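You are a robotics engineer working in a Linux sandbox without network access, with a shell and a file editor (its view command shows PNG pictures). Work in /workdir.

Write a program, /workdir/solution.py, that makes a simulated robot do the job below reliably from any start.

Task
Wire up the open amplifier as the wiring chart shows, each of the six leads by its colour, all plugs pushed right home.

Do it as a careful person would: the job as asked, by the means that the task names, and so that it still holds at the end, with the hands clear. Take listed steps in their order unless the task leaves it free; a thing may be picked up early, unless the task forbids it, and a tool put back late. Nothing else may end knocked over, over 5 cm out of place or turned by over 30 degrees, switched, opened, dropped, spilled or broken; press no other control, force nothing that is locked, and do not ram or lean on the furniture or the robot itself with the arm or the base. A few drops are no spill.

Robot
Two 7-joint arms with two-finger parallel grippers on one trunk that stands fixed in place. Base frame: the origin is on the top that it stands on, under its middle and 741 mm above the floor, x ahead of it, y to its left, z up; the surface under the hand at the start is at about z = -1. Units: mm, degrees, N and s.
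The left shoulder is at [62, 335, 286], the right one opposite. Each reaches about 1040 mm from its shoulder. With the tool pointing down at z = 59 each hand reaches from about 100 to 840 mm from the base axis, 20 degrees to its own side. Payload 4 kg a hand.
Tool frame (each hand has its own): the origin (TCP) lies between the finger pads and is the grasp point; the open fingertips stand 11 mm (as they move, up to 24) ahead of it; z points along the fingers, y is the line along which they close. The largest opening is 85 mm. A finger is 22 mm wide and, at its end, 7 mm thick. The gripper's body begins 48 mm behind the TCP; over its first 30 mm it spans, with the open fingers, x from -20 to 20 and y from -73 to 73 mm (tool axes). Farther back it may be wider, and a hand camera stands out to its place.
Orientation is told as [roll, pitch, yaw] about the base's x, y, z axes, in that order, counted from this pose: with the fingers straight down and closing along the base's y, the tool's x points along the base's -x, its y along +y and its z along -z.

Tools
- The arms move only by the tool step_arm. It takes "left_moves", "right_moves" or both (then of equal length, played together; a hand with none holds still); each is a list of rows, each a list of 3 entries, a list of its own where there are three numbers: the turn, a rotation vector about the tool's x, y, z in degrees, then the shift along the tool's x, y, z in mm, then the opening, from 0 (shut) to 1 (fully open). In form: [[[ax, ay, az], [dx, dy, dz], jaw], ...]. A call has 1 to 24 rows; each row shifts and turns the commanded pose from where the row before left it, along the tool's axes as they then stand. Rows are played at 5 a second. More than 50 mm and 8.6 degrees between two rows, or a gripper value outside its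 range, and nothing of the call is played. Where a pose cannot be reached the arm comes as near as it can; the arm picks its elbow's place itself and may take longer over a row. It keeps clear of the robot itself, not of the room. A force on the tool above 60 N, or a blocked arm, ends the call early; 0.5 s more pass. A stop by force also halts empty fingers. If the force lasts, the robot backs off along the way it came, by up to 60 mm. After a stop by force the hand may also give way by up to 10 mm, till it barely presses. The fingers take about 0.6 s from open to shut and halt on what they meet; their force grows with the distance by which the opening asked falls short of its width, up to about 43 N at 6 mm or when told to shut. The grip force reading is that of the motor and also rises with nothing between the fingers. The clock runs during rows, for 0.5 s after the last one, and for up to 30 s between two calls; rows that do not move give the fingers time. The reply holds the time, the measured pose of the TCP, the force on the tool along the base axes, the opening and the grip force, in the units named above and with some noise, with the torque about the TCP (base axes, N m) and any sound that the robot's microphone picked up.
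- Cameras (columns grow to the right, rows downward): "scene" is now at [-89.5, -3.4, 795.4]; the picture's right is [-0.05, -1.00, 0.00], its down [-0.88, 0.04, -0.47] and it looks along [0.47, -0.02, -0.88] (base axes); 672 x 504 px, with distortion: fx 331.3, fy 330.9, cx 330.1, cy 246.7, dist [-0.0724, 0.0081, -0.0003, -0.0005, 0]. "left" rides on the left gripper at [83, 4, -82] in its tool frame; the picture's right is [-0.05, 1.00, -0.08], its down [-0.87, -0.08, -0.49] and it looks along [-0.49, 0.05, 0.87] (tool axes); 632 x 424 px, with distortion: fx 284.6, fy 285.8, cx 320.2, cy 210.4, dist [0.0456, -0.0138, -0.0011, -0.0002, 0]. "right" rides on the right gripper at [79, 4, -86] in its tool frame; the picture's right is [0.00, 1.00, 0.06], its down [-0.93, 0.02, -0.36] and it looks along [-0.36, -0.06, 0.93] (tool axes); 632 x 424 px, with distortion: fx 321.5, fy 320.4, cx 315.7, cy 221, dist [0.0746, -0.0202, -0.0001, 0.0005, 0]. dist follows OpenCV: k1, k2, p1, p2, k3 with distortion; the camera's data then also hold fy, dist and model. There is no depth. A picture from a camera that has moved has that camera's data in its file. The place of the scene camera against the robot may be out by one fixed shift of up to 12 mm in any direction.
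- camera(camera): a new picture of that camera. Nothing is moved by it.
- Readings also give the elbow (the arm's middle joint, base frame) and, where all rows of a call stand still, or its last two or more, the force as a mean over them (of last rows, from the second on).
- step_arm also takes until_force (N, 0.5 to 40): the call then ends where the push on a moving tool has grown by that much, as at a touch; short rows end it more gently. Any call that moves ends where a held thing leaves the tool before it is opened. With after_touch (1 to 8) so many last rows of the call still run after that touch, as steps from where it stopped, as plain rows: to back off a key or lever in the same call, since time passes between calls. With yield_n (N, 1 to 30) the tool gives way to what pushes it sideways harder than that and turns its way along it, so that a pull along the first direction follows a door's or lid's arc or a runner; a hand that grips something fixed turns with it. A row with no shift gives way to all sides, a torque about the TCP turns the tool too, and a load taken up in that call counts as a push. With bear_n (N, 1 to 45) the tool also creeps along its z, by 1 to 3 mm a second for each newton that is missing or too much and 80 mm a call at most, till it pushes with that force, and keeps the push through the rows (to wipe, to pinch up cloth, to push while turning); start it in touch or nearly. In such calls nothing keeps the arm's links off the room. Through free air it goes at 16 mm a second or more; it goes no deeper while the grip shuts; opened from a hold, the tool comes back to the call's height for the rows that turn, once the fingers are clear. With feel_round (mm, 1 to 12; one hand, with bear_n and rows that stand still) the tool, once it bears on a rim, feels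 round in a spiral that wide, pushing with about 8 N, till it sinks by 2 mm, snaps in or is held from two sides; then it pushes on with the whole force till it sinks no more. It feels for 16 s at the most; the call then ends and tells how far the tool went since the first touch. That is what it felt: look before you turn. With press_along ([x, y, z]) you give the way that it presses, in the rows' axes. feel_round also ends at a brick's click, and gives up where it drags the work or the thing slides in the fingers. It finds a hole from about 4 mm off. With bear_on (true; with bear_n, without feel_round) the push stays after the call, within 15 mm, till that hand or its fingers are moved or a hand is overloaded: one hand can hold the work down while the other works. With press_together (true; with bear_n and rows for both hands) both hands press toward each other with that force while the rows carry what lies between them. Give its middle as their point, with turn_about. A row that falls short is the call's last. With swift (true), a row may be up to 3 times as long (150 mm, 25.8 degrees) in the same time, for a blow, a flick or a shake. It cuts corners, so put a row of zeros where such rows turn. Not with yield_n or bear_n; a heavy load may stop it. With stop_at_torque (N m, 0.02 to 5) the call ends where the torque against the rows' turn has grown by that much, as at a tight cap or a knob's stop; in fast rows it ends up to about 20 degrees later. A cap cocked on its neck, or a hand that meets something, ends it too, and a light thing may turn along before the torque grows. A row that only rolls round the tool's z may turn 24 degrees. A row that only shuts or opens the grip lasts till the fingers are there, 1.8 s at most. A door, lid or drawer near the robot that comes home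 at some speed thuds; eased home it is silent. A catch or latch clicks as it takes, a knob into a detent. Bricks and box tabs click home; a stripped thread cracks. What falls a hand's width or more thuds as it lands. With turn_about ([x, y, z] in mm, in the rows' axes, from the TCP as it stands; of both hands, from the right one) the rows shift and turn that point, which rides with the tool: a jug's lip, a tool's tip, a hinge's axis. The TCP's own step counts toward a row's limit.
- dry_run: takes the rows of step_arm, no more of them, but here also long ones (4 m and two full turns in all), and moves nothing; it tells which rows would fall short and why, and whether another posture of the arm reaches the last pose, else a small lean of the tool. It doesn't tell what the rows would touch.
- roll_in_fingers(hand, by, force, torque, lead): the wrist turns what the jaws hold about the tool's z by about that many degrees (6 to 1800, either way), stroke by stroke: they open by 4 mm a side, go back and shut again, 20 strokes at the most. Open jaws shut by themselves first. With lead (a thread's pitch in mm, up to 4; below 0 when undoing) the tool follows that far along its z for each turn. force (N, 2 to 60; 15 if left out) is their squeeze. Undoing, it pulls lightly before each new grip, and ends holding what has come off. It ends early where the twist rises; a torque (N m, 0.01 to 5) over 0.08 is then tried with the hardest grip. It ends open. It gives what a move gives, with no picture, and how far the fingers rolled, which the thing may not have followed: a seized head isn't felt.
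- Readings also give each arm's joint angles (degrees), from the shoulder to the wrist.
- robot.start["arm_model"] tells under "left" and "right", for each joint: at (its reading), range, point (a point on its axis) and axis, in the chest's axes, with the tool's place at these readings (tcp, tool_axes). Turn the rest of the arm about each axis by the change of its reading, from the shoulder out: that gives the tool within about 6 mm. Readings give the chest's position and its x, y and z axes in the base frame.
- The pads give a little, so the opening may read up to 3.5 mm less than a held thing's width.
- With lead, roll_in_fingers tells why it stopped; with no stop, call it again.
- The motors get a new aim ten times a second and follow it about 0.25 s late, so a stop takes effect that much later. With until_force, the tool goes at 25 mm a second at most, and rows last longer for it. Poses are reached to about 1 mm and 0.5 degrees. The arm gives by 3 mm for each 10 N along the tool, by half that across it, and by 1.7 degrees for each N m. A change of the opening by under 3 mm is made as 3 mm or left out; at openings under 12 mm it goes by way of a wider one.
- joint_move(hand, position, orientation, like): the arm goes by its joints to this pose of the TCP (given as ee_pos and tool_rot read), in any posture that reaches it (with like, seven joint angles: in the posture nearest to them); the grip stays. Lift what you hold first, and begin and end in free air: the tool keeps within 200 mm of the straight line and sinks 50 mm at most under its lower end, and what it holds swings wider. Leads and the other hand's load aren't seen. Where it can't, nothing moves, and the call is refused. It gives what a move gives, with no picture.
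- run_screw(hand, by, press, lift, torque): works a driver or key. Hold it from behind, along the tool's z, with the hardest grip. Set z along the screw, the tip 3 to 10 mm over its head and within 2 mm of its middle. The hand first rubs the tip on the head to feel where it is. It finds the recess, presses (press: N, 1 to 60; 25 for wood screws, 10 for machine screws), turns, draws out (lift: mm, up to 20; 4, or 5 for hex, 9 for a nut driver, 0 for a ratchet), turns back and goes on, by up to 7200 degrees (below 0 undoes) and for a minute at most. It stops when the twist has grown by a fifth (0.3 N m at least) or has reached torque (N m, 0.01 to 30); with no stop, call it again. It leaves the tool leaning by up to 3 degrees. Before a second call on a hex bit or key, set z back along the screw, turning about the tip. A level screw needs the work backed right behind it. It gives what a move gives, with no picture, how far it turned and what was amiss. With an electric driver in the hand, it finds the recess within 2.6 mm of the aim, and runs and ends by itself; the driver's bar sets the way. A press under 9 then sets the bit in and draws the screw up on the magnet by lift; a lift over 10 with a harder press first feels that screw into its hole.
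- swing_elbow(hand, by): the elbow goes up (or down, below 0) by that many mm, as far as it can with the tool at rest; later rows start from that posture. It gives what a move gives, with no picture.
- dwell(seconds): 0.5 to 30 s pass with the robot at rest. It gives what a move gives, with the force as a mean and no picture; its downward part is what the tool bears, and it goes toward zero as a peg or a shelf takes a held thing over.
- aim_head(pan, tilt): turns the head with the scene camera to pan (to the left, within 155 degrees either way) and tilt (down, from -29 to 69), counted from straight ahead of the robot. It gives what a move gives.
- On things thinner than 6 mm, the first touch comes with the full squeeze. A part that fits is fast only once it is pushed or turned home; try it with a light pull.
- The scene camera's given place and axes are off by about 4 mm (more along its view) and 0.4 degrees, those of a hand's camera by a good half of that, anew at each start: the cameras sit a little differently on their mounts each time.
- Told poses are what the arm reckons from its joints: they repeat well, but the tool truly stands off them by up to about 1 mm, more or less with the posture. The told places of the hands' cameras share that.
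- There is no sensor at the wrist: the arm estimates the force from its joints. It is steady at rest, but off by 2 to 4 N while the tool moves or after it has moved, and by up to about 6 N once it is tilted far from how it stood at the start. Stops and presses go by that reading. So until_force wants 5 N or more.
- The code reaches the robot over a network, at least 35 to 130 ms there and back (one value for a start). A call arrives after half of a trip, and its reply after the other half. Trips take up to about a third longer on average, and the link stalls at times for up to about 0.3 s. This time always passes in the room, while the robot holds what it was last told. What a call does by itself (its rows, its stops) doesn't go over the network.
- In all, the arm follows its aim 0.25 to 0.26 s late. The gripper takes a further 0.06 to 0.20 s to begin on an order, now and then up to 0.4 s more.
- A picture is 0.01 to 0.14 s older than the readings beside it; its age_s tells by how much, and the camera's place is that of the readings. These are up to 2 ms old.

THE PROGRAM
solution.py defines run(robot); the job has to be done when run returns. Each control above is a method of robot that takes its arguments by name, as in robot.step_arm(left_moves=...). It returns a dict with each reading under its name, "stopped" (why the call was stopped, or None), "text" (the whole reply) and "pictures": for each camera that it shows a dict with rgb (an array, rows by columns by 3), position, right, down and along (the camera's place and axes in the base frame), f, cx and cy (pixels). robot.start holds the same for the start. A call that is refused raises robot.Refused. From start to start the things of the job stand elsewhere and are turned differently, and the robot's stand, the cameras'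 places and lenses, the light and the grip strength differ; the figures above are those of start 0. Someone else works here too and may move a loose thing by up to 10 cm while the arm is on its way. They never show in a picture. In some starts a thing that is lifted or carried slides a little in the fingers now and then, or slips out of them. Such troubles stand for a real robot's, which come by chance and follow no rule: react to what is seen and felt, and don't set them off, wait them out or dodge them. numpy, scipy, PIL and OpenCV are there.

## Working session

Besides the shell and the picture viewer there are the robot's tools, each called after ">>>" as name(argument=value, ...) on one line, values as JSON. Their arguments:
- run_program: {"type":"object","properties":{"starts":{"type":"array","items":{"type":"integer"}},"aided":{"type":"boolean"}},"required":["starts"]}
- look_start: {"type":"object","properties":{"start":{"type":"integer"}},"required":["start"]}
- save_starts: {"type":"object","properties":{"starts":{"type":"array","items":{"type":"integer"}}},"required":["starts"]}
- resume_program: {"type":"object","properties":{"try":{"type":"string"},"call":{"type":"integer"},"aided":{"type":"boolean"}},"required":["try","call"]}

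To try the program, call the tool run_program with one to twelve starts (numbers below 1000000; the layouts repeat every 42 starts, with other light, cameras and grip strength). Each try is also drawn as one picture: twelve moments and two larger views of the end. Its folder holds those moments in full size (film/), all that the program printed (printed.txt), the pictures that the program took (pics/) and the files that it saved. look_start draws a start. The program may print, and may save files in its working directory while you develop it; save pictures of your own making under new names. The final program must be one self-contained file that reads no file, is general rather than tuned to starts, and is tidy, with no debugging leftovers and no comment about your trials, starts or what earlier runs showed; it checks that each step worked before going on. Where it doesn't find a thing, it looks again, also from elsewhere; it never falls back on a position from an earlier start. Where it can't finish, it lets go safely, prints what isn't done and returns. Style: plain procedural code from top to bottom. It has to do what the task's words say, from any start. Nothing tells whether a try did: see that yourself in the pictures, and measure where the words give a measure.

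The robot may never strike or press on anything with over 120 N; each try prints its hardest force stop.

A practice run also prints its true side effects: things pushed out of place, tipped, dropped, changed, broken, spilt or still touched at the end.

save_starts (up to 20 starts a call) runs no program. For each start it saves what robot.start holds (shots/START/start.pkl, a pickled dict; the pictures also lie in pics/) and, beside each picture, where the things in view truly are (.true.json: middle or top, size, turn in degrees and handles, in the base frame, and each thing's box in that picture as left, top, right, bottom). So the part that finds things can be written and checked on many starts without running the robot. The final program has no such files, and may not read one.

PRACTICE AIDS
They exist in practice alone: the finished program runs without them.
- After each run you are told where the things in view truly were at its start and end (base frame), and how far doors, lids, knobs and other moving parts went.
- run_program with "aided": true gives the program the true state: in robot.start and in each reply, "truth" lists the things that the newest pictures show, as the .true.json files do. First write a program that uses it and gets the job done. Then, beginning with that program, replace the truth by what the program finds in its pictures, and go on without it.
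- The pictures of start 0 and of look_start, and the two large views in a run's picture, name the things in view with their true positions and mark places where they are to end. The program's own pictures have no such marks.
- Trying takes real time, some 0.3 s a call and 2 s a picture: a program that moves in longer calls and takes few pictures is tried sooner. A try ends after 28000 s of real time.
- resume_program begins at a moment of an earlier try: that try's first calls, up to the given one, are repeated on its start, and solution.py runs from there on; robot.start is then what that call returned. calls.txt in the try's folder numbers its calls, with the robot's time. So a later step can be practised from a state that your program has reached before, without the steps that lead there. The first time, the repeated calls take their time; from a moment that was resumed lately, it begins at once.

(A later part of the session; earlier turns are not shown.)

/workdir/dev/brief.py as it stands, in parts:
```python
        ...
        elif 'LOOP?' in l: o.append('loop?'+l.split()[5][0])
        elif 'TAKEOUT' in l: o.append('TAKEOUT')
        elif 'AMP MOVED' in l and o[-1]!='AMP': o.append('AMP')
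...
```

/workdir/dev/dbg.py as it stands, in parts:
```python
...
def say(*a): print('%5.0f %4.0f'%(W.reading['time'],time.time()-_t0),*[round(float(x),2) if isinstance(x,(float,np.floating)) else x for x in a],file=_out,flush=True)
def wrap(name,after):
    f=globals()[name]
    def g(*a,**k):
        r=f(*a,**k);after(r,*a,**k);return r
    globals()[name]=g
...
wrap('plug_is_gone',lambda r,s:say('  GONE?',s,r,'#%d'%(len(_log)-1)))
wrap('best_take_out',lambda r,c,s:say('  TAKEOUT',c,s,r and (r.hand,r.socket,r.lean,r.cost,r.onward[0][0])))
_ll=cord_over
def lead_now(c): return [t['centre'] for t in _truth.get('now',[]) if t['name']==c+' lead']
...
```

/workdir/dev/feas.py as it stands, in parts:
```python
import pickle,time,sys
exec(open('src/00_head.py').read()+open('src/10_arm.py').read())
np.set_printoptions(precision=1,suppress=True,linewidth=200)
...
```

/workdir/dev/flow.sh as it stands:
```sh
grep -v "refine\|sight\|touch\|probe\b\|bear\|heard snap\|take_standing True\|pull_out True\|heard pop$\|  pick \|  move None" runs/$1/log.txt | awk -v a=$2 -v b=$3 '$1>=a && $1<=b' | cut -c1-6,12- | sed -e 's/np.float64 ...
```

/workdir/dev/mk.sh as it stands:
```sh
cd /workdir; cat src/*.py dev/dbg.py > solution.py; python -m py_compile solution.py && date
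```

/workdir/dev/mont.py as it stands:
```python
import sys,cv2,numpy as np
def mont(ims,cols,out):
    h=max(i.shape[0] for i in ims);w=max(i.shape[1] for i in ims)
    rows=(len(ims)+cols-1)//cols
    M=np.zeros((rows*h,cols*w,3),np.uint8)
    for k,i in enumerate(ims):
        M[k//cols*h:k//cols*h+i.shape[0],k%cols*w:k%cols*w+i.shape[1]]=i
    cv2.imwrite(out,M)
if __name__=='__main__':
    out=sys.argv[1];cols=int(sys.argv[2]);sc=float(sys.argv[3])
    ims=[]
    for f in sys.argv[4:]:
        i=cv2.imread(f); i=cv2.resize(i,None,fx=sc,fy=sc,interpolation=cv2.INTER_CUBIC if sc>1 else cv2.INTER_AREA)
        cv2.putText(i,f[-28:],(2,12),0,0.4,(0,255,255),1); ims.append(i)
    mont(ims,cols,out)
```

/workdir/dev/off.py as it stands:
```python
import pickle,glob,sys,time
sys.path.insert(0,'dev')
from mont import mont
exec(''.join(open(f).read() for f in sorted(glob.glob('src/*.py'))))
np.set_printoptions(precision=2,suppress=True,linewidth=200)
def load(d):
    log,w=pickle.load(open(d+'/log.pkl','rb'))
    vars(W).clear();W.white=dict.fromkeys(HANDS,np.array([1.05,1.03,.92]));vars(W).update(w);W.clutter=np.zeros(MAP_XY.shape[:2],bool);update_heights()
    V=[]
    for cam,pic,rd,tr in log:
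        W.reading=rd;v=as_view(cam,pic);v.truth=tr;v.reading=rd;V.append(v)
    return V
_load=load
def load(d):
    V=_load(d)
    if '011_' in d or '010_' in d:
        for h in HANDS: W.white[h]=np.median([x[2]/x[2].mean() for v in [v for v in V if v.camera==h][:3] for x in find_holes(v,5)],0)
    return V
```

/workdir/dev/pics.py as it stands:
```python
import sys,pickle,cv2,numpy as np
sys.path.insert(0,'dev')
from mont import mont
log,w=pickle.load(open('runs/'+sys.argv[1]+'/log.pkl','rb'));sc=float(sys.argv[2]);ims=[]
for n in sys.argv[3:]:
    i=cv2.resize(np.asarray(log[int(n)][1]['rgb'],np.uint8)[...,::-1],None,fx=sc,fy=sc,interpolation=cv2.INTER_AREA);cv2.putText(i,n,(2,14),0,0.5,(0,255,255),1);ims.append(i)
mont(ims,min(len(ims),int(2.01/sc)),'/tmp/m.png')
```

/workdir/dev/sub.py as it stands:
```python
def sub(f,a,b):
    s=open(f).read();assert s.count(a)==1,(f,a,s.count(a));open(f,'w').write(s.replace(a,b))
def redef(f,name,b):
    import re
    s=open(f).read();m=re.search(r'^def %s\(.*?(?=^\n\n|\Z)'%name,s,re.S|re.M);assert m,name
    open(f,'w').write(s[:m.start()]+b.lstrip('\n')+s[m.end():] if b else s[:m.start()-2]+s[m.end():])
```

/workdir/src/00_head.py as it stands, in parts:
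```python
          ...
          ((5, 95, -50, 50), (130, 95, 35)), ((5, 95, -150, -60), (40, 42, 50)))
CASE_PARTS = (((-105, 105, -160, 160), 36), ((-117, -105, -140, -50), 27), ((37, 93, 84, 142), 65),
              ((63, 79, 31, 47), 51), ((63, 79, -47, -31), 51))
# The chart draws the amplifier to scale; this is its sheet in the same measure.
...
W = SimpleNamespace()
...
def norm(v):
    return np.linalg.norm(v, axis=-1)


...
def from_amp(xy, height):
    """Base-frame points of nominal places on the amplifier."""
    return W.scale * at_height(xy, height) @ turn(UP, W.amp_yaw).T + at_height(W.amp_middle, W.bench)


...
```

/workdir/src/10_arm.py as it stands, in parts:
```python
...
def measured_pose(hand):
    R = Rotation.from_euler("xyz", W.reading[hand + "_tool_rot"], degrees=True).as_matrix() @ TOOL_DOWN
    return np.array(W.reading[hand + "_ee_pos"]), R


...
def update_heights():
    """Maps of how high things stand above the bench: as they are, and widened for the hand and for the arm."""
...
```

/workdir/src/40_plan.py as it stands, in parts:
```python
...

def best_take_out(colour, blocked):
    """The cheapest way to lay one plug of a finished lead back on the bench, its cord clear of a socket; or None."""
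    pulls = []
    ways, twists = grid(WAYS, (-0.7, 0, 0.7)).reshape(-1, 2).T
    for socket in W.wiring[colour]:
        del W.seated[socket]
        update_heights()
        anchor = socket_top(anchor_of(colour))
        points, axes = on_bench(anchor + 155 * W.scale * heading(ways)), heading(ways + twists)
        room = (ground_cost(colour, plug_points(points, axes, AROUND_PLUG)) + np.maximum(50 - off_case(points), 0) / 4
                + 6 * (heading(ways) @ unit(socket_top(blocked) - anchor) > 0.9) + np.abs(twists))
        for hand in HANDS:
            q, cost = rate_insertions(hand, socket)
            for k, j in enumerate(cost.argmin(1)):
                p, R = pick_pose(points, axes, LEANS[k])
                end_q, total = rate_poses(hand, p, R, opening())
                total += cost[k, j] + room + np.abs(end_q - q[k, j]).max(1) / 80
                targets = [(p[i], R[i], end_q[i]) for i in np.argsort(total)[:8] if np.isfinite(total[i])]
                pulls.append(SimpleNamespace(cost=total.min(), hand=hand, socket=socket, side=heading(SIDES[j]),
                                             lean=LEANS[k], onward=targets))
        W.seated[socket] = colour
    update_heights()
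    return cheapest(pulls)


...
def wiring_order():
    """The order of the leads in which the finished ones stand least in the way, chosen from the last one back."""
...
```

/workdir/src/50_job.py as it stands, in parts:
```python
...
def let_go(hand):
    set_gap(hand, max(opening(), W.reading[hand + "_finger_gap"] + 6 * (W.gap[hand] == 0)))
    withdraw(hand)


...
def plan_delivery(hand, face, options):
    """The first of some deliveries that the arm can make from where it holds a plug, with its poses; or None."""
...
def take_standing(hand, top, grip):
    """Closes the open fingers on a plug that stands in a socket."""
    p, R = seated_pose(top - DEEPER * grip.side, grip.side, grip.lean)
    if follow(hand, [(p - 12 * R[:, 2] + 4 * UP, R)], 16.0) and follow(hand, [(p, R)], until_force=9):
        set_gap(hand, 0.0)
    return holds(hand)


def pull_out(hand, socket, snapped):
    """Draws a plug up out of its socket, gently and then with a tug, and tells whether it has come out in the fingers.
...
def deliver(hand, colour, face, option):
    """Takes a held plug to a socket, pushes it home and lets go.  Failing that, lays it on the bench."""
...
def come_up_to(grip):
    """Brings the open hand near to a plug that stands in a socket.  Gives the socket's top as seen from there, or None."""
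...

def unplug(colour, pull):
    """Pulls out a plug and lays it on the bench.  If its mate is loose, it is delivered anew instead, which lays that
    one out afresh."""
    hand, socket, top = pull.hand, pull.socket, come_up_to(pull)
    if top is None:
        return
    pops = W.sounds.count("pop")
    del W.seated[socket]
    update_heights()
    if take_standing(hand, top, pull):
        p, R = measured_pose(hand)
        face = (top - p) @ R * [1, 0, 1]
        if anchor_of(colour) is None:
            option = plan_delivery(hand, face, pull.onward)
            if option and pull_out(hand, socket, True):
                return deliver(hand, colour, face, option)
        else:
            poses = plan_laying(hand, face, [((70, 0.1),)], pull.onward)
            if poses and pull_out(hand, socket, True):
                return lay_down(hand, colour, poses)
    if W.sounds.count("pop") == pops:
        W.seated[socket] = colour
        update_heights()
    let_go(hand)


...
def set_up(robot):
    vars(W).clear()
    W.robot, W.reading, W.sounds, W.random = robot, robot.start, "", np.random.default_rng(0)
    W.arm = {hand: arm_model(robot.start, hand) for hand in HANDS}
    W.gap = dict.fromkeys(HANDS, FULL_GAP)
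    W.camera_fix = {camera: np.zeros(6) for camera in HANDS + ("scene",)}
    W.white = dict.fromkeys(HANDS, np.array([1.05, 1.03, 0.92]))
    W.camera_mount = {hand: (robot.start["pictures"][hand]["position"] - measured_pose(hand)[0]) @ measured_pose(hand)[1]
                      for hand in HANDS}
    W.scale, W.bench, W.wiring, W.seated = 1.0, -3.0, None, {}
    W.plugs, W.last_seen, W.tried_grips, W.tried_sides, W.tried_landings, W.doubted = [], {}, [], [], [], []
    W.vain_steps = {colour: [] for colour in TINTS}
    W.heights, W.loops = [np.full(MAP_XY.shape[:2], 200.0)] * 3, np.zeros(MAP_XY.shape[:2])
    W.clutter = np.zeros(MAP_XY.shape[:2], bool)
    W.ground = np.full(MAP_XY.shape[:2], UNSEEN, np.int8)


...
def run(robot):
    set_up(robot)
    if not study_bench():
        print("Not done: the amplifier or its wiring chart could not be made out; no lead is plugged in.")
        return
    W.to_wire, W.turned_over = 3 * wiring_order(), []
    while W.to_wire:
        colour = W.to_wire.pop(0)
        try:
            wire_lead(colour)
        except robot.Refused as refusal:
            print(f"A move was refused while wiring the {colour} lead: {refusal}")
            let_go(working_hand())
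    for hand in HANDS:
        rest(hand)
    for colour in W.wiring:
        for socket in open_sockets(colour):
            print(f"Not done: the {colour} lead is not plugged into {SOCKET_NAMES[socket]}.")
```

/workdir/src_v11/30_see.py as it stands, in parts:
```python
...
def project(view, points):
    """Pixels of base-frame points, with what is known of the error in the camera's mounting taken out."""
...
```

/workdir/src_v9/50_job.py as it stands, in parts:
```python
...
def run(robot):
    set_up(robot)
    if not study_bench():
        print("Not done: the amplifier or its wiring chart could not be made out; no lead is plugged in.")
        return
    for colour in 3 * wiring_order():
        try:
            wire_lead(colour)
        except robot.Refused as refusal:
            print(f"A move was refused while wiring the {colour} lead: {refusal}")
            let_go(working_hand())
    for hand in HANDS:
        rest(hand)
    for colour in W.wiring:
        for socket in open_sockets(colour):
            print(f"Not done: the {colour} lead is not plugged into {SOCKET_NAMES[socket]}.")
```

```bash
cd /workdir; for r in 333 300 304 326; do echo == $r; grep "PUSH\|LOOP?\|TURNOVER\|LAID\|AFTER\|SNAG\|closed\|AMP\|INSPECT\|felt\|pop" runs/040_start$r/log.txt | cut -c1-6,12- | sed -e 's/np.float64//g; s/  */ /g; s/array//g; s/\.0\b//g; s/, (\([0-9]*\.[0-9]\)[0-9]*))/ \1/' | cut -c1-130; done
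```

```text
== 333
 232 PUSH 5 True left probes 1 shoulder 1 lean 55 tip 1.38 err (([0., 0., 7.]), 1, 3) call 84
 392 AMP MOVED [-2. -2. 7.] step_arm ['<module>', 'run', '_run', 'wire_lead', 'unplug', 'let_go', 'set_gap'] call 158
 392 heard pop
 403 INSPECT #33 set() [-2.2 -4. ]
 501 PUSH 5 True right probes 1 shoulder 1 lean 55 tip 1.73 err (([1.7, 1. , 7. ]), 4, 5) call 219
 501 AMP MOVED [-1. -1. -6.] step_arm ['run', '_run', 'wire_lead', 'unplug', 'deliver', 'let_go', 'set_gap'] call 220
 604 PUSH 10 True left probes 1 shoulder 0 lean 40 tip 1.64 err (([0., 0., 7.]), 1, 2) call 282
 629 TURNOVER blue [[328, -22, 97]] ('right', ([300.6, -16.4, 117.4]), ([ 18.6, -63. , -42.5]), (0))
 645 closed 0 2 [ 0.4 -0.4 0.2]
 661 LAID blue 6 [[330, -41, 78]] #52
 661 AFTER blue 6 [] [[330, -41, 78]] [([392, -17, 47], 2), ([312, -27, 48], 1)] #52
 672 TURNOVER blue [[330, -41, 78]] ('right', ([365.1, -27.3, 82.9]), ([-6.9, 50.5, -9.3]) 1.9
 685 closed 0 1.6 [0.1 0.2 0.3]
 685 felt [[0, 1.1, -5.4]]
 702 LAID blue 11 [[336, -51, 73]] #56
 707 LOOP? 11 blue False False #57-57
 708 LOOP? 11 blue False False #58-58
 708 AFTER blue 11 [] [[336, -51, 73]] [([392, -17, 47], 4), ([312, -27, 48], 1)] #58
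 718 TURNOVER blue [[336, -51, 73]] ('right', ([310.6, -73.4, 68.6]), ([-4.6, 90.4, 5.1]) 2.0
 729 closed 0 1.6 [-0.1 0.5 0.5]
 746 LAID blue 3 [[326, -21, 79]] #62
 746 AFTER blue 3 [] [[326, -21, 79]] [([392, -17, 47], 3), ([312, -27, 48], 1)] #62
 757 TURNOVER blue [[326, -21, 79]] ('right', ([366.1, -28.9, 82.7]), ([-7.1, 52.3, -9.1]) 1.9
 768 closed 0 1.6 [ 0.1 -0.1 0. ]
 768 felt [[0.1, -1.8, -4.7]]
 773 AMP MOVED [2. 3. 0.] step_arm ['lay_over', 'drag_lead', 'feel_along', 'follow'] call 374
 778 SNAG ['g', 'drag_lead'] 10 11 [-1.5 -7.9 3.4] [390.1 30.7 68.2] stopped in row 1 (right hand): the force on the tool changed 
 788 INSPECT #66 set() [0.6 3.7]
 788 LAID blue 9 [[332, 2, 75]] #66
 795 LOOP? 4 blue False False #67-68
 802 LOOP? 4 blue False False #69-70
 802 AFTER blue 9 [] [[332, 2, 75]] [([395, -11, 48], 4), ([314, -24, 48], 1)] #70
 814 TURNOVER blue [[332, 2, 75]] ('right', ([308.6, 15.4, 73.4]), ([ 12.6, -83.5, 0.2]) 1.8
 826 closed 0 1.6 [0.1 0.6 0.5]
 842 LAID blue 6 [[327, -27, 86]] #74
 845 LOOP? 6 blue False False #75-75
 846 LOOP? 6 blue False False #76-76
 846 AFTER blue 6 [] [[327, -27, 86]] [([394, -12, 48], 1), ([314, -24, 48], 3)] #76
 857 TURNOVER blue [[327, -27, 86]] ('right', ([367.6, -5.7, 86.9]), ([ 8.1, -54.2, -13.3]) 1.6
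 869 closed 0 2 [ 0.8 -0.5 0.6]
 869 felt [[-2.2, 0.9, 0.6]]
 876 SNAG ['g', 'drag_lead'] 9 11 [-2.8 1.8 0.9] [397.3 -45.5 83.7] stopped in row 2 (right hand): the force on the tool changed b
 886 LAID blue 11 [[333, -41, 81]] #80
 892 LOOP? 6 blue False False #81-81
 893 LOOP? 11 blue False False #82-82
 895 LOOP? 6 blue False False #83-83
 896 LOOP? 11 blue False False #84-84
 896 AFTER blue 11 [] [[333, -41, 81]] [([395, -13, 48], 2), ([314, -24, 48], 2)] #84
== 300
 268 PUSH 4 True left probes 1 shoulder 1 lean 45 tip 1.16 err (([1., 0., 7.]), 2, 2) call 107
 365 PUSH 9 True right probes 1 shoulder 1 lean 45 tip 3.2 err (([-1.3, 0.6, 7. ]), 0, 2) call 180
 387 TURNOVER red [[367, 31, 69]] ('right', ([389.5, 66. , 59.3]), ([ 2. , -84.6, 9.9]) 1.9
 397 closed 0 2 [0.1 0.2 0.8]
 397 felt [[1.4, 0.3, -2.8]]
 403 SNAG ['g', 'drag_lead'] 7 11 [ 5.4 0.7 -3.9] [309. 46.7 97.1] stopped in row 2 (right hand): the force on the tool changed by
 412 LAID red 2 [[337, 35, 76]] #34
 412 AFTER red 2 [] [[337, 35, 76]] [([321, -3, 43], 0), ([370, 23, 43], 4)] #34
 436 TURNOVER red [[337, 35, 76]] ('right', ([346.2, 53.1, 51.4]), ([ 37.3, -73.3, 17.5]) 3.1
 447 closed 0 0 [1. 0.6 0.6]
 456 LAID red 8 [[336, 35, 75]] #41
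 456 AFTER red 8 [] [[336, 35, 75]] [([321, -3, 43], 0), ([370, 23, 43], 4)] #41
 467 TURNOVER red [[336, 35, 75]] ('right', ([332. , 11.7, 143. ]), ([ 39.7, -78. , -68.3]), (0))
 476 closed 0 0 [ 0.2 -0.6 0.5]
 484 LAID red 5 [[336, 35, 75]] #45
 484 AFTER red 5 [] [[336, 35, 75]] [([321, -3, 43], 0), ([370, 23, 43], 4)] #45
 495 TURNOVER red [[336, 35, 75]] ('right', ([329.3, 63.8, 74.2]), ([ 50.3, -98.7, -3.5]) 1.2
 506 closed 0 2 [ 0.7 -0.4 0.6]
 506 felt [[-3.8, 4.5, 2.1]]
 515 SNAG ['g', 'drag_lead'] 10 11 [-4.2 6.1 2.9] [378.8 -20.8 70. ] stopped in row 1 (right hand): the force on the tool changed 
 526 LAID red 10 [[353, -5, 71]] #49
 528 LOOP? 10 red False False #50-50
 529 LOOP? 10 red False False #51-51
 529 AFTER red 10 [] [[353, -5, 71]] [([321, -3, 43], 1), ([370, 21, 43], 4)] #51
 541 TURNOVER red [[353, -5, 71]] ('right', ([329.5, -15.7, 108.8]), ([-29.1, 57.2, -39.2]), (0))
 551 closed 0 0 [0.3 0.3 0.3]
 558 LAID red 2 [[353, -5, 71]] #55
 558 AFTER red 2 [] [[353, -5, 71]] [([321, -3, 43], 1), ([370, 21, 43], 4)] #55
 570 TURNOVER red [[353, -5, 71]] ('right', ([330.4, -15. , 107.5]), ([-28.4, 55.8, -38.1]), (0))
 580 closed 0 0 [ 0.2 -0. 0.3]
 587 LAID red 3 [[353, -5, 71]] #59
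 587 AFTER red 3 [] [[353, -5, 71]] [([321, -3, 43], 1), ([370, 21, 43], 4)] #59
 599 TURNOVER red [[353, -5, 71]] ('right', ([372.4, -14.4, 60.9]), ([-35.5, 69.6, 8. ]) 2.6
 609 closed 0 2.3 [-0.1 0.5 -0. ]
 609 felt [[-5.7, -4.5, -1.1]]
 615 SNAG ['g', 'drag_lead'] 7 11 [-5.4 -5.6 -0.5] [362.8 52.5 93.8] stopped in row 2 (right hand): the force on the tool changed 
 619 felt [[-1.5, 0.5, 0.7]]
 625 LAID red 8 [[354, 22, 85]] #63
 625 AFTER red 8 [] [[354, 22, 85]] [([321, -2, 43], 3), ([371, 22, 43], 2)] #63
== 304
 190 PUSH 4 True left probes 1 shoulder 0 lean 55 tip 1.5 err (([ 0., -0., 7.]), 1, 2) call 77
 301 PUSH 9 True right probes 1 shoulder 1 lean 45 tip 9.7 err (([-2.2, -0.5, 8. ]), 1, 1) call 155
 324 TURNOVER red [[328, 229, 56]] ('right', ([337.7, 256.5, 43.5]), ([ 35. , -88.2, 35.3]) 4.3
 336 closed 0 1.9 [-0.5 0.5 0. ]
 336 felt [[5.4, -2.6, 0.9]]
 356 LAID red 2 [[313, 236, 66]] #30
 356 AFTER red 2 [] [[313, 236, 66]] [([312, 199, 50], 0), ([367, 221, 51], 4)] #30
 369 TURNOVER red [[313, 236, 66]] ('right', ([288.7, 231.2, 43.5]), ([ 40.4, -76.5, 34.8]) 4.4
 384 closed 0 2.3 [ 0.3 -0.2 -0.4]
 393 felt [[1.8, 0.4, 0.5]]
 402 LAID red 3 [[305, 234, 94]] #34
 406 LOOP? 2 red False False #35-35
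 408 LOOP? 3 red False False #36-36
 410 LOOP? 2 red False False #37-37
 414 LOOP? 3 red False False #38-38
 414 AFTER red 3 [] [[305, 234, 94]] [([311, 198, 51], 4), ([367, 221, 51], 3)] #38
 424 TURNOVER red [[305, 234, 94]] ('right', ([328.2, 254.6, 89.6]), ([ 34.8, -87.8, -11.2]) 1.4
 436 closed 0 1.5 [-0.1 0. -0.2]
 436 felt [[-0.7, -3.8, 4.5]]
 453 LAID red 8 [[326, 246, 83]] #42
 467 LOOP? 8 red True (33, ([ 0.9, -4. , 25.9])) #43-46
 467 TURNOVER red [[326, 246, 83]] ('right', ([367.3, 266.7, 59.1]), ([ 17.1, -89.2, 19. ]) 3.1
 477 closed 0 1.9 [0. 0.7 0.7]
 477 felt [[-2, 2.7, -2]]
 484 SNAG ['g', 'drag_lead'] 6 8 [-2. 5.2 -0.2] [370.7 200.9 114.9] stopped in row 2 (right hand): the force on the tool changed b
 492 AFTER red 8 [(8, 'red')] [[339, 223, 105]] [([311, 198, 51], 2), ([368, 220, 51], 4)] #47
 504 TURNOVER red [[339, 223, 105]] ('right', ([295.6, 226.1, 112.8]), ([ 35.1, -75.4, -33.8]) 0.4
 515 closed 0 1.9 [-0.1 -0.1 0.1]
 515 felt [[2.3, 2.2, 3.6]]
 522 SNAG ['g', 'drag_lead'] 9 11 [2.6 3.2 4.9] [285.6 163.6 83.8] stopped in row 2 (right hand): the force on the tool changed by
 532 LAID red 5 [[328, 194, 87]] #51
 545 LOOP? 5 red False False #52-54
 558 LOOP? 5 red False False #55-57
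 558 AFTER red 5 [] [[328, 194, 87]] [([311, 198, 51], 3), ([368, 220, 51], 3)] #57
 569 TURNOVER red [[328, 194, 87]] ('right', ([350.6, 204.9, 101.3]), ([-19.4, 49. , -23.5]) 1.4
 583 closed 0 1.9 [0.1 0. 0.5]
 592 felt [[-0.3, 3.2, -2.5]]
 596 SNAG ['let_go', 'withdraw'] 0 1 [-0.6 2.5 -1.4] [361.6 169. 124.5] stopped in row 1 (right hand): the force on the tool chang
 607 LAID red 10 [[335, 188, 92]] #61
 610 LOOP? 10 red False False #62-62
 611 LOOP? 10 red False False #63-63
 611 AFTER red 10 [] [[335, 188, 92]] [([312, 198, 51], 2), ([369, 220, 51], 3)] #63
 622 TURNOVER red [[335, 188, 92]] ('right', ([338.8, 187.8, 95.1]), ([-23.7, 59.8, -17.4]) 1.6
 634 closed 0 1.5 [0.2 0.7 0.5]
 643 felt [[3.9, 0.5, 0.4]]
 652 LAID red 2 [[305, 225, 106]] #67
 668 LOOP? 3 red False False #68-71
 685 LOOP? 3 red True (13, ([ 4.1, 3.2, 19. ])) #72-75
 685 TURNOVER red [[305, 225, 106]] ('right', ([271.8, 201. , 52.2]), ([ 56.1, -43.4, 25.5]) 3.7
 697 closed 0 1.9 [-0.1 -0.1 0.9]
 697 felt [[-1.5, 3.2, -0.7]]
 704 SNAG ['g', 'drag_lead'] 6 8 [-1.4 5.8 0. ] [317.2 175.4 112.2] stopped in row 2 (right hand): the force on the tool changed b
 714 AFTER red 2 [(3, 'red')] [[312, 203, 83]] [([313, 198, 51], 4), ([367, 221, 51], 2)] #76
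 727 TURNOVER red [[312, 203, 83]] ('right', ([320.3, 222.6, 92.3]), ([ 23.3, -58.7, -14.6]) 1.8
 741 closed 0 1.9 [-0.4 0.2 0.8]
 741 felt [[4.5, 0.5, -1.4]]
 744 SNAG ['g', 'drag_lead'] 2 11 [ 6. 0.3 -2.1] [316.2 214.2 116.7] stopped in row 3 (right hand): the force on the tool changed 
 755 LAID red 3 [[313, 203, 83]] #80
 755 AFTER red 3 [] [[313, 203, 83]] [([312, 198, 51], 3), ([367, 221, 51], 4)] #80
 767 TURNOVER red [[313, 203, 83]] ('right', ([339. , 220.7, 93.7]), ([ 20.1, -50.6, -16. ]) 1.9
 778 closed 0 1.9 [ 0.8 -0.3 -0.2]
 778 felt [[2.6, 1, -2.6]]
 784 SNAG ['g', 'drag_lead'] 6 11 [-1.1 -5. -1.2] [357.4 248.9 106.1] stopped in row 4 (right hand): the force on the tool changed
 793 LAID red 8 [[321, 212, 82]] #84
 793 AFTER red 8 [] [[321, 212, 82]] [([312, 198, 51], 2), ([367, 222, 52], 4)] #84
== 326
 254 PUSH 4 True right probes 1 shoulder 0 lean 50 tip 1.45 err (([0., 0., 7.]), 2, 1) call 100
 299 heard pop
 365 PUSH 4 True right probes 1 shoulder 0 lean 45 tip 1.45 err (([-1., 0., 7.]), 0, 0) call 158
 464 PUSH 9 True left probes 2 shoulder 0 lean 35 tip 9.25 err (([-0.8, 0.6, 7. ]), 2, 4) call 226
 486 TURNOVER red [[283, -21, 96]] ('right', ([268.3, -35.1, 90.5]), ([ 35.2, -54.3, -18.5]) 1.2
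 504 closed 0 2 [0.1 0.2 0.1]
 504 felt [[3.1, -1.5, -6]]
 509 SNAG ['g', 'drag_lead'] 6 11 [ 6.8 -2.9 -3.7] [245.4 -21.4 101.7] stopped in row 5 (right hand): the force on the tool change
 519 LAID red 2 [[281, -20, 101]] #42
 519 AFTER red 2 [] [[281, -20, 101]] [([320, -26, 46], 3), ([272, -56, 46], 4)] #42
 531 TURNOVER red [[281, -20, 101]] ('right', ([259.5, -27. , 93.5]), ([ 41.5, -63.9, -21.5]) 0.9
 542 closed 0 2 [-0.3 -0.1 0.1]
 542 felt [[2.8, 2.9, 0.1]]
 548 SNAG ['g', 'drag_lead'] 9 11 [3.1 3.8 2.6] [239.5 -58.7 82.1] stopped in row 3 (right hand): the force on the tool changed by
 559 LAID red 3 [[271, -36, 79]] #46
 559 AFTER red 3 [] [[271, -36, 79]] [([320, -26, 46], 2), ([273, -56, 46], 3)] #46
 570 TURNOVER red [[271, -36, 79]] ('right', ([295.5, -18.8, 86.7]), ([ 34.6, -53.3, -14.7]) 1.6
 580 closed 0 2 [-0.5 0.2 -0.6]
 580 felt [[2.4, 1.6, -2.7]]
 582 SNAG ['g', 'drag_lead'] 1 11 [ 1.4 2. -4.7] [297.4 -16.8 109.1] stopped in row 2 (right hand): the force on the tool changed 
 591 LAID red 8 [[271, -36, 78]] #50
 591 AFTER red 8 [] [[271, -36, 78]] [([319, -26, 46], 4), ([273, -56, 46], 2)] #50
 601 TURNOVER red [[271, -36, 78]] ('right', ([257.2, -28.6, 78.3]), ([ 41.5, -63.9, -6.3]) 1.8
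 612 closed 0 0 [-0.7 0. 0.2]
 620 LAID red 5 [[271, -35, 77]] #54
 620 AFTER red 5 [] [[271, -35, 77]] [([319, -26, 46], 3), ([273, -56, 46], 2)] #54
 631 TURNOVER red [[271, -35, 77]] ('right', ([290.6, -16.3, 84.4]), ([ 37.2, -57.3, -12.4]) 1.6
 642 closed 0 2 [-0.6 0.6 1. ]
 642 felt [[1.3, 4.2, -6.8]]
 645 SNAG ['g', 'drag_lead'] 3 11 [-0.6 6.2 -9.3] [307.6 -41.1 113.1] stopped in row 2 (right hand): the force on the tool changed
 654 LAID red 10 [[277, -39, 78]] #58
 654 AFTER red 10 [] [[277, -39, 78]] [([320, -27, 46], 3), ([273, -56, 46], 2)] #58
 676 TURNOVER red [[277, -39, 78]] ('right', ([285. , -30.7, 97.8]), ([ 32.3, -49.7, -25.8]) 0.9
 686 closed 0 0 [ 0.3 -0.7 -0.2]
 694 LAID red 3 [[277, -39, 78]] #65
 694 AFTER red 3 [] [[277, -39, 78]] [([320, -27, 46], 3), ([273, -56, 46], 2)] #65
 705 TURNOVER red [[277, -39, 78]] ('right', ([310.6, -31.3, 93.7]), ([ 24.4, -37.6, -21.7]) 1.2
 715 closed 0 2.4 [ 0.6 0.6 -0.2]
 715 felt [[0.9, 2.9, -3.5]]
 716 heard pop
 731 INSPECT #69 {9} [0. 0.]
 731 LAID red 8 [[279, -15, 53]] #69
 731 AFTER red 8 [] [[279, -15, 53]] [([310, -6, 27], 87), ([273, -56, 46], 2)] #69
```

```bash
cd /workdir && sh dev/flow.sh 040_start333 90 610 190; echo; sh dev/flow.sh 040_start326 90 470 190
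```

```text
 102 study True [363.3 62.2] 4.77 -4.45 0.928 [([-0.4,1.7,0.6]),([-1.1,-0.1,1.7])] {'white': 2,'yellow': 2,'red': 2,'green': 2,'blue': 2,'purple': 2}
 119 find blue pick #14 ['[500 266 1] h-50 t0 s1.80','[397 237 1] h-70 t0 s1.80'] [([398,237,2],90),([501,265,2],90)]
 144 take_up [ 1.7 0 33.8] skew 0 tip 1.38 ([501,265,2],90) call 41
 144 route sock 5 side 20 way (156,222,0) [ 33 50 -0 90 -30 66 -34] 2.3 rank 0/33
 231 finish False True | -11.9,20.7,20,3 -11.9,20.7,26,3 -11.7,20.2,29,3 -11.5,19.5,32,3 -11.5,19.4,7,2 -11.8,19.4,0,1 -11.9,19.5,0,1 -12.1,19.9,0,3
 232 GAP #18 -0 ([315,-24,47],3) 10.43
 232 PUSH 5 True left probes 1 shoulder 1 lean 55 tip 1.38 call 84
 254 move ('right','[231 -11 1] h119 t0 s1.80','back 12 lean -25 flip -1 cost 9.6',([196.2,76.1,22.3]))
 254 find blue move #21 ['[231 -11 1] h119 t0 s1.80'] [([231,-10,2],90),([315,-24,47],3)]
 289 take_up [-15.4 0 16.7] skew 0 tip 1.6 ([230,-10,2],90) call 106
 320 move ('right','[224 48 1] h123 t0 s1.79','back 12 lean -20 flip 1 cost 9.8',([189.6,85.7,22.2]))
 320 find blue move #25 ['[224 48 1] h123 t0 s1.79'] [([224,50,2],90),([315,-24,47],2)]
 336 take_up [13.6 -0 18.1] skew 0 tip 1.73 ([224,50,2],90) call 128
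 362 PULL ('right',5,(45),(14.65197083518102))
 362 find blue pull #28 ['[250 25 1] h111 t0 s1.80'] [([248,27,2],90),([315,-24,47],2)]
 380 route sock 5 side 0 way (-156,222,0) [ 32 58 0 77 -22 85 -22] 2.7 rank 0/29
 392 pull_out False 12
 392 AMP MOVED [-2 -2 7] step_arm ['<module>','run','_run','wire_lead','unplug','let_go','set_gap'] call 158
 403 INSPECT #33 set() [-2.2 -4 ]
 410 PULL ('right',5,(55),(13.078898485670928))
 410 find blue pull #35 ['[249 26 3] h108 t6 s1.80'] [([248,27,2],90),([313,-26,54],5)]
 426 route sock 5 side 29 way (-156,222,0) [ 44 55 -0 77 -8 83 -10] 2.6 rank 0/33
 500 finish False True | -10.5,17.7,33,5 -10.6,17.9,7,5 -10.5,18.9,2,5
 501 GAP #40 -0 ([312,-27,48],5) 11.29
 501 PUSH 5 True right probes 1 shoulder 1 lean 55 tip 1.73 call 219
 501 AMP MOVED [-1 -1 -6] step_arm ['run','_run','wire_lead','unplug','deliver','let_go','set_gap'] call 220
 521 find blue pick #43 ['[ 170 -102 1] h-173 t0 s1.80'] [([169,-101,2],90),([312,-27,48],5)]
 553 take_up [ 6.9 0 32.8] skew 0 tip 1.64 ([169,-102,2],90) call 241
 553 route sock 10 side 50 way False [ 17 56 0 91 -49 68 -33] 0.7 rank 0/5
 603 finish True True | -0.4,-0.7,3,1 -9.7,20,7,2 -9.7,20.1,11,2 -9.7,20.1,14,2 -9.5,20.1,20,2 -9.6,20.2,25,2 -9.5,20.1,28,2 -9.2,19.4,31,2 -9.3,19.2,9,2 -9.9,19.4,0,2 -9.8,19.3,0,2
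 604 GAP #47 -0 ([392,-17,47],2) 10.17
 604 PUSH 10 True left probes 1 shoulder 0 lean 40 tip 1.64 call 282

 92 study True [289.8 -8.3] 12.44 -7.22 0.943 [([2 ,0.5,0.4]),([-0.7,0.6,-0.6])] {'white': 2,'yellow': 2,'red': 2,'green': 2,'blue': 2,'purple': 2}
 108 move ('left','[ 171 -206 -1] h72 t0 s1.80','back 12 lean 0 flip -1 cost 14.8',([ 274.1,-270 ,17.1]))
 108 find red move #14 ['[ 171 -206 -1] h72 t0 s1.80','[ 129 -218 -1] h90 t0 s1.80'] [([170,-205,-1],90),([128,-217,-1],90)]
 129 take_up [-11.9 0 19.1] skew 0 tip 1.6 ([171,-205,-1],90) call 40
 168 find red pick #18 ['[ 203 -285 -1] h157 t0 s1.80','[ 129 -218 -1] h90 t0 s1.80'] [([277,-265,1],77),([201,-284,-1],92)]
 190 take_up [ 4.1 0 34.3] skew 0 tip 1.45 ([201,-285,-1],92) call 64
 190 route sock 4 side 50 way (-156,226,0) [51 55 0 81 -1 84 -1] 3.3 rank 0/19
 242 STOP step_arm stopped in row 1 (right hand): the held thing left the tool; the commanded pose is now the measured one
 252 finish True True | 0.1,0.1,0,3 -11.5,21.3,8,2 -11.6,20.7,11,2 -11.2,20.6,17,1 -10.5,20.4,21,0 -10.4,19.9,25,0 -10.3,19.7,30,0 -10.7,19.5,2,1
 254 GAP #22 -0 ([273,-57,45],1) 10.85
 254 PUSH 4 True right probes 1 shoulder 0 lean 50 tip 1.45 call 100
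 280 PULL ('right',4,(45),(22.43220111863571))
 280 find red pull #26 ['[ 195 -147 3] h-100 t25 s1.78'] [([195,-147,3],65),([273,-57,45],1)]
 299 route sock 4 side 0 way (-167,226,0) [ 31 54 -0 90 -22 78 -18] 7.4 rank 0/15
 363 finish True True | 0.2,0.5,-2,0 -6,24.1,8,1 -6,24.1,12,1 -6.2,24,19,1 -6.4,23.9,24,0 -7.1,22.5,25,0 -7.3,21.4,29,0 -7.3,21.2,32,0 -7.4,21.2,3,0
 365 GAP #30 -0 ([273,-57,45],0) 11.1
 365 PUSH 4 True right probes 1 shoulder 0 lean 45 tip 1.45 call 158
 390 find red pick #33 ['[ 171 -119 3] h-104 t25 s1.79'] [([171,-119,3],65),([273,-57,45],0)]
 415 take_up [ 8.3 0 30.8] skew 0 tip 9.25 ([172,-119,3],66) call 181
 415 route sock 9 side 50 way False [ 19 55 0 104 -57 65 -22] 1.3 rank 0/2
 451 STOP step_arm stopped in row 1 (left hand): the held thing left the tool; the commanded pose is now the measured one
 463 finish True True | 1.4,-0.7,1,2 -7.6,22.8,5,4 -7.7,22.9,8,4 -7.7,22.2,11,4 -7.6,22.3,16,4 -7.6,22.2,20,3 -7.3,22.1,24,3 -7.1,21.7,27,3 -7.1,21.4,32,3 -7.3,21.5,7,4 -7.3,21.6,1,4
 464 GAP #37 0.2 ([320,-26,46],4) 11.72
 464 PUSH 9 True left probes 2 shoulder 0 lean 35 tip 9.25 call 226
```

```bash
cd /workdir; grep "  pick\|  move\|PULL" runs/040_start333/log.txt runs/040_start326/log.txt | cut -c1-200; cat dev/t50.py; python dev/pics.py 040_start333 0.66 21 25 28
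```

```text
runs/040_start333/log.txt:  102   78   pick ('left', '[502. 264.   1.] h-45 t0 s1.77', 'lean 55 skew 0.0 cost 5.1 onward 2.3 sock 5')
runs/040_start333/log.txt:  119   97   pick ('left', '[500. 266.   1.] h-50 t0 s1.80', 'lean 55 skew 0.0 cost 5.1 onward 2.3 sock 5')
runs/040_start333/log.txt:  254  272   pick None
runs/040_start333/log.txt:  254  273   move ('right', '[231. -11.   1.] h119 t0 s1.80', 'back 12 lean -25 flip -1 cost 9.6', array([196.2,  76.1,  22.3]))
runs/040_start333/log.txt:  320  328   pick None
runs/040_start333/log.txt:  320  328   move ('right', '[224.  48.   1.] h123 t0 s1.79', 'back 12 lean -20 flip 1 cost 9.8', array([189.6,  85.7,  22.2]))
runs/040_start333/log.txt:  362  366   pick None
runs/040_start333/log.txt:  362  366   move None
runs/040_start333/log.txt:  362  372   PULL ('right', 5, np.float64(45.0), np.float64(14.65197083518102))
runs/040_start333/log.txt:  403  413   pick None
runs/040_start333/log.txt:  410  418   pick None
runs/040_start333/log.txt:  410  418   move None
runs/040_start333/log.txt:  410  424   PULL ('right', 5, np.float64(55.0), np.float64(13.078898485670928))
runs/040_start333/log.txt:  521  576   pick ('left', '[ 170. -102.    1.] h-173 t0 s1.80', 'lean 40 skew 0.0 cost 3.7 onward 0.7 sock 10')
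runs/040_start326/log.txt:   92   70   pick None
runs/040_start326/log.txt:  108   86   pick None
runs/040_start326/log.txt:  108   89   move ('left', '[ 171. -206.   -1.] h72 t0 s1.80', 'back 12 lean 0 flip -1 cost 14.8', array([ 274.1, -270. ,   17.1]))
runs/040_start326/log.txt:  168  153   pick ('right', '[ 203. -285.   -1.] h157 t0 s1.80', 'lean 50 skew 0.0 cost 5.2 onward 3.3 sock 4')
runs/040_start326/log.txt:  280  288   pick None
runs/040_start326/log.txt:  280  289   move None
runs/040_start326/log.txt:  280  295   PULL ('right', 4, np.float64(45.0), np.float64(22.43220111863571))
runs/040_start326/log.txt:  390  426   pick ('left', '[ 171. -119.    3.] h-104 t25 s1.79', 'lean 35 skew 0.0 cost 2.7 onward 1.3 sock 9')
exec(open('dev/off.py').read())
def start_state(run,nlast=12):
    V=load('runs/'+run);W.seated={};W.tried_sides=[];W.tried_landings=[];W.tried_grips=[];W.plugs=[];W.vain_steps={c:[] for c in TINTS}
    import re
    m=re.search(r'study True \[\s*(\S+)\s+(\S+)\s*\] (\S+)',open('runs/'+run+'/log.txt').read());W.amp_middle=np.array([float(m[1]),float(m[2])]);W.amp_yaw=np.radians(float(m[3]))
    W.ground[:]=UNSEEN;update_heights()
    for v in V[3:nlast]: survey(v)
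    update_heights();W.reading=V[nlast].reading
    return V
if __name__=='__main__':
    V=start_state(sys.argv[1]);c=sys.argv[2]
    print(W.arm['left'].low,W.arm['left'].high,W.arm['left'].lengths)
    for s in W.wiring[c]:
        for h in HANDS:
            q,cost=rate_insertions(h,s);print(s,h,cost.min(1),np.degrees(SIDES[cost.argmin(1)]))
        L,lc=rate_landings(c,s,sum(W.wiring[c])-s)
        print(' landings',[(int(np.degrees(np.arctan2(l[1],l[0]))),int(norm(l)),round(float(x),1)) for l,x in zip(L,lc)][:14])
    o=deliveries(c)
    for s in W.wiring[c]:
        for h in HANDS:
            a=sorted([x for b in o[h] for x in b if x.socket==s],key=lambda x:x.cost)[:1]
            print(s,h,[(round(x.cost,1),x.lean,x.landing) for x in a])
    im=np.zeros(W.ground.shape+(3,),np.uint8);pal={UNSEEN:(0,0,0),FOREIGN:(90,90,90),BARE:(40,70,40),1:(255,255,255),2:(0,255,255),3:(0,0,255),4:(0,255,0),5:(255,100,0),6:(255,0,255)}
    for k,v in pal.items(): im[W.ground==k]=v
    im[W.heights[0]>0]=np.clip(W.heights[0][W.heights[0]>0,None]+80,0,255)*[1,.7,.7]
    cv2.imwrite('/tmp/m.png',cv2.resize(im[100:480,300:850][::-1,::-1],None,fx=1.6,fy=1.6,interpolation=cv2.INTER_NEAREST))
```

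View /tmp/m.png

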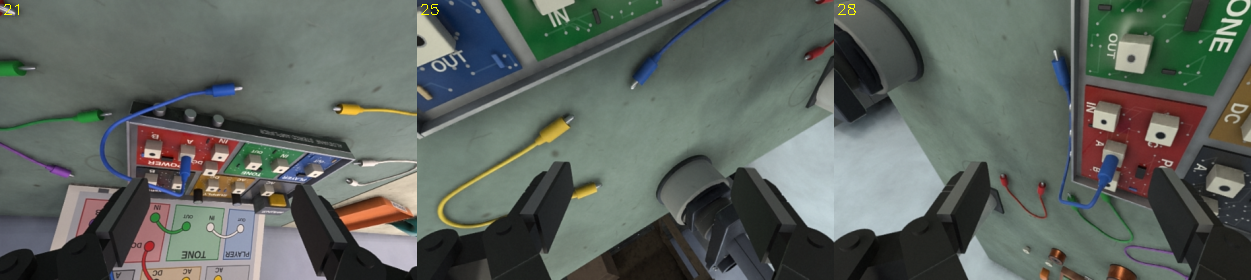

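```bash
cd /workdir && cp -r src src_v12 && cat > /tmp/e.py <<'EOF'
exec(open('dev/sub.py').read())
redef('src/40_plan.py','best_take_out','')
redef('src/50_job.py','unplug','''def unplug(colour, pull):
    """Pulls out the one seated plug of a lead and delivers it anew, which lays its mate out afresh."""
    hand, socket, top = pull.hand, pull.socket, come_up_to(pull)
    if top is None:
        return
    pops = W.sounds.count("pop")
    del W.seated[socket]
    update_heights()
    if take_standing(hand, top, pull):
        p, R = measured_pose(hand)
        face = (top - p) @ R * [1, 0, 1]
        option = plan_delivery(hand, face, pull.onward)
        if option and pull_out(hand, socket, True):
            return deliver(hand, colour, face, option)
    if W.sounds.count("pop") == pops:
        W.seated[socket] = colour
        update_heights()
    let_go(hand)
''')
sub('src/50_job.py','''    W.to_wire, W.turned_over = 3 * wiring_order(), []
    while W.to_wire:
        colour = W.to_wire.pop(0)
''','''    for colour in 3 * wiring_order():
''')
sub('src/50_job.py','''    W.plugs, W.last_seen, W.tried_grips, W.tried_sides, W.tried_landings, W.doubted = [], {}, [], [], [], []
''','''    W.plugs, W.last_seen = [], {}
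    W.tried_grips, W.tried_sides, W.tried_landings, W.doubted, W.turned_over = [], [], [], [], []
''')
sub('dev/dbg.py',"wrap('best_take_out',lambda r,c,s:say('  TAKEOUT',c,s,r and (r.hand,r.socket,r.lean,r.cost,r.onward[0][0])))\n",'')
sub('dev/brief.py',"elif 'TAKEOUT' in l: o.append('TAKEOUT')","elif 'TURNOVER' in l: o.append('TURNOVER')")
EOF
python /tmp/e.py; cat > dev/t54.py <<'EOF'
exec(open('dev/off.py').read())
ims=[]
boxes=eval(sys.argv[1])
for spec in sys.argv[2:]:
    d,*ns=spec.split(':');V=load('runs/'+d);c0=from_amp((55,105),50)
    for n in ns:
        v=V[int(n)];c=project(v,c0);k=400/(v.focal[0]*120/norm(v.place-c0))
        im=cv2.warpAffine(v.rgb,np.array([[k,0,200-k*c[0]],[0,k,200-k*c[1]]]),(400,400),flags=cv2.INTER_CUBIC)
        im=np.clip(im*1.5,0,255).astype(np.uint8)[...,::-1].copy()
        for (b,top),col in zip(boxes,((0,0,255),(255,0,255))):
            pts=np.array([(b[0],b[2]),(b[1],b[2]),(b[1],b[3]),(b[0],b[3])],float)
            t=(project(v,from_amp(pts,top))-c)*k+200
            cv2.polylines(im,[t.round().astype(np.int32)],True,col,1)
        ims.append(im)
mont(ims,min(len(ims),3),'/tmp/m.png')
EOF
python dev/t54.py "[((42,88,86,140),65),((37,93,97,129),58)]" 039_start333:35:34:29:7:8:9
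```

```text
(no output)
```

View /tmp/m.png

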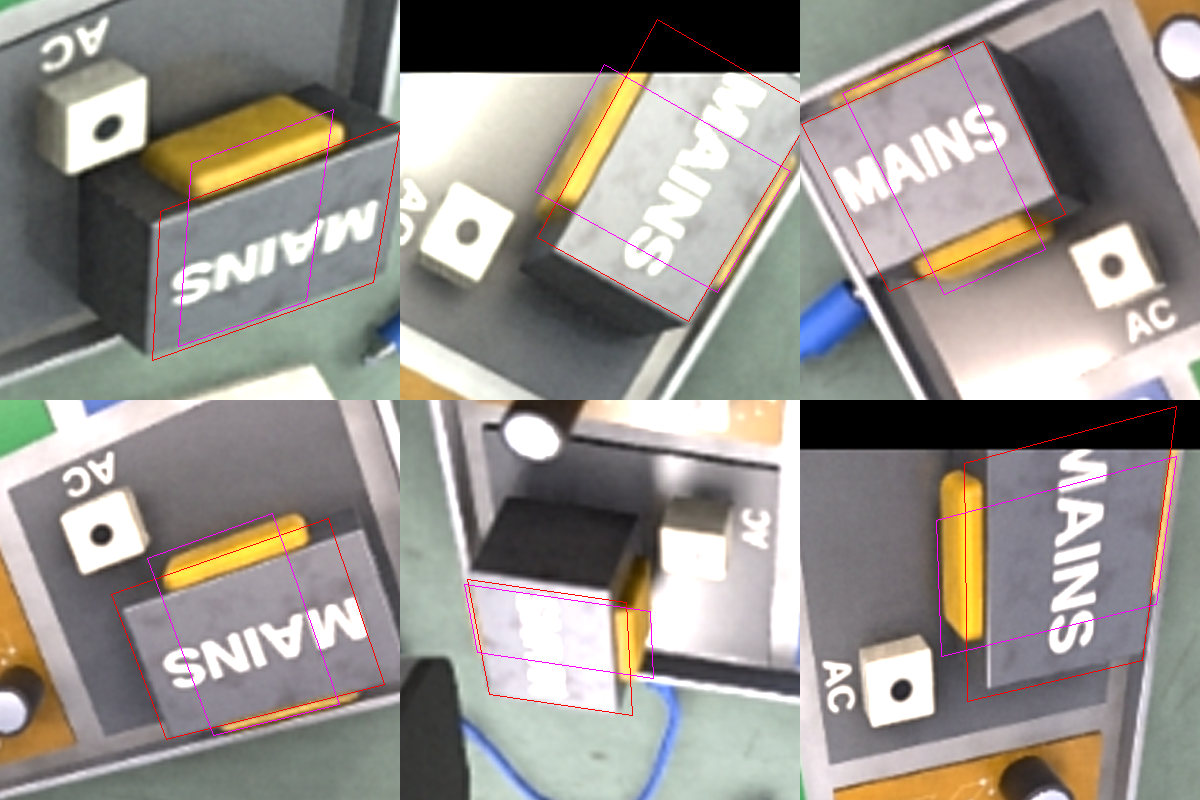

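```bash
cd /workdir && cat > /tmp/e.py <<'EOF'
exec(open('dev/sub.py').read())
sub('src/00_head.py','''((37, 93, 84, 142), 65),
              ((63, 79, 31, 47), 51),''','''((39, 95, 99, 137), 59),
              ((46, 88, 88, 148), 65), ((63, 79, 31, 47), 51),''')
EOF
python /tmp/e.py; python dev/t50.py 038_start327 yellow 2>&1 | cut -c1-260; python dev/t50.py 038_start302 green 2>&1 | cut -c1-260; sh dev/mk.sh
```

```text
[-168. -119. -168.   18. -168. -111. -168.] [168. 119. 168. 141. 168. 111. 168.] [420.75 314.31 309.5 ]
7 right [2.28 0.73 0.04 0.   0.   1.67 3.33] [260. 220. 220. 220. 220. 210. 190.]
7 left [ inf 2.51 1.36 1.67 1.91 3.8  5.38] [  0. 250. 250. 250. 250. 250. 250.]
 landings [(108, 236, 8.3), (108, 207, 8.4), (108, 177, 8.6), (119, 236, 10.2), (96, 236, 10.3), (96, 177, 10.3), (119, 207, 10.5), (96, 207, 10.6), (119, 177, 10.9), (132, 236, 11.1), (132, 207, 11.7), (84, 177, 11.8), (84, 207, 12.2), (84, 236, 12.2)]
8 right [2.26 0.58 0.   0.   0.   1.67 3.33] [290. 290. 230. 220. 210. 200. 150.]
8 left [2.36 0.66 0.   0.   0.   1.67 3.33] [250. 250. 250.  40.  30.   0.   0.]
 landings [(168, 177, 16.6), (180, 177, 17.1), (-167, 177, 17.2), (156, 177, 17.4), (96, 177, 17.5), (-167, 207, 17.5), (-156, 236, 17.5), (-167, 236, 17.6), (119, 236, 17.6), (108, 236, 17.7), (156, 207, 17.7), (108, 177, 17.8), (108, 207, 18.0), (-156, 207, 
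7 right [(np.float64(10.8), np.float64(45.0), array([-54.9 , 168.95,   0.  ]))]
7 left [(np.float64(12.8), np.float64(45.0), array([-54.9 , 168.95,   0.  ]))]
8 right [(np.float64(16.7), np.float64(55.0), array([-173.77,   36.94,    0.  ]))]
8 left [(np.float64(16.6), np.float64(50.0), array([-173.77,   36.94,    0.  ]))]
[-168. -119. -168.   18. -168. -111. -168.] [168. 119. 168. 141. 168. 111. 168.] [420.75 314.31 309.5 ]
2 right [ inf 0.88 0.   0.   0.   1.67 5.17] [  0. 290. 290. 280. 270. 280. 240.]
2 left [0.87 0.61 0.   0.   0.   1.67 3.49] [130.   0.   0.   0.   0.   0.  30.]
 landings [(168, 257, 8.4), (156, 257, 8.9), (168, 225, 9.0), (156, 225, 9.5), (168, 193, 9.6), (156, 193, 10.0), (144, 193, 11.7), (144, 257, 12.3), (144, 225, 12.6), (108, 257, 15.3), (108, 225, 15.9), (96, 257, 16.1), (108, 193, 16.5), (96, 225, 16.7)]
3 right [1.47 0.42 0.   0.   0.   1.67 3.33] [270. 270. 280. 280. 280. 270. 280.]
3 left [1.26 0.6  0.   0.   0.   1.67 4.49] [290. 290.  30.   0.   0.   0.  20.]
 landings [(144, 257, 10.8), (144, 225, 11.3), (156, 257, 11.8), (144, 193, 11.8), (156, 225, 12.4), (156, 193, 13.0), (132, 225, 13.7), (132, 193, 14.2), (132, 257, 14.4), (-72, 225, 14.8), (-72, 257, 15.0), (-72, 193, 15.1), (-59, 225, 15.2), (-60, 193, 15.6
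2 right [(np.float64(12.7), np.float64(40.0), array([-176.34,   78.51,    0.  ]))]
2 left [(np.float64(8.4), np.float64(55.0), array([-251.75,   53.51,    0.  ]))]
3 right [(np.float64(13.2), np.float64(45.0), array([-156.17,  113.46,    0.  ]))]
3 left [(np.float64(10.8), np.float64(45.0), array([-208.22,  151.28,    0.  ]))]
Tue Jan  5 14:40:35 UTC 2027
```

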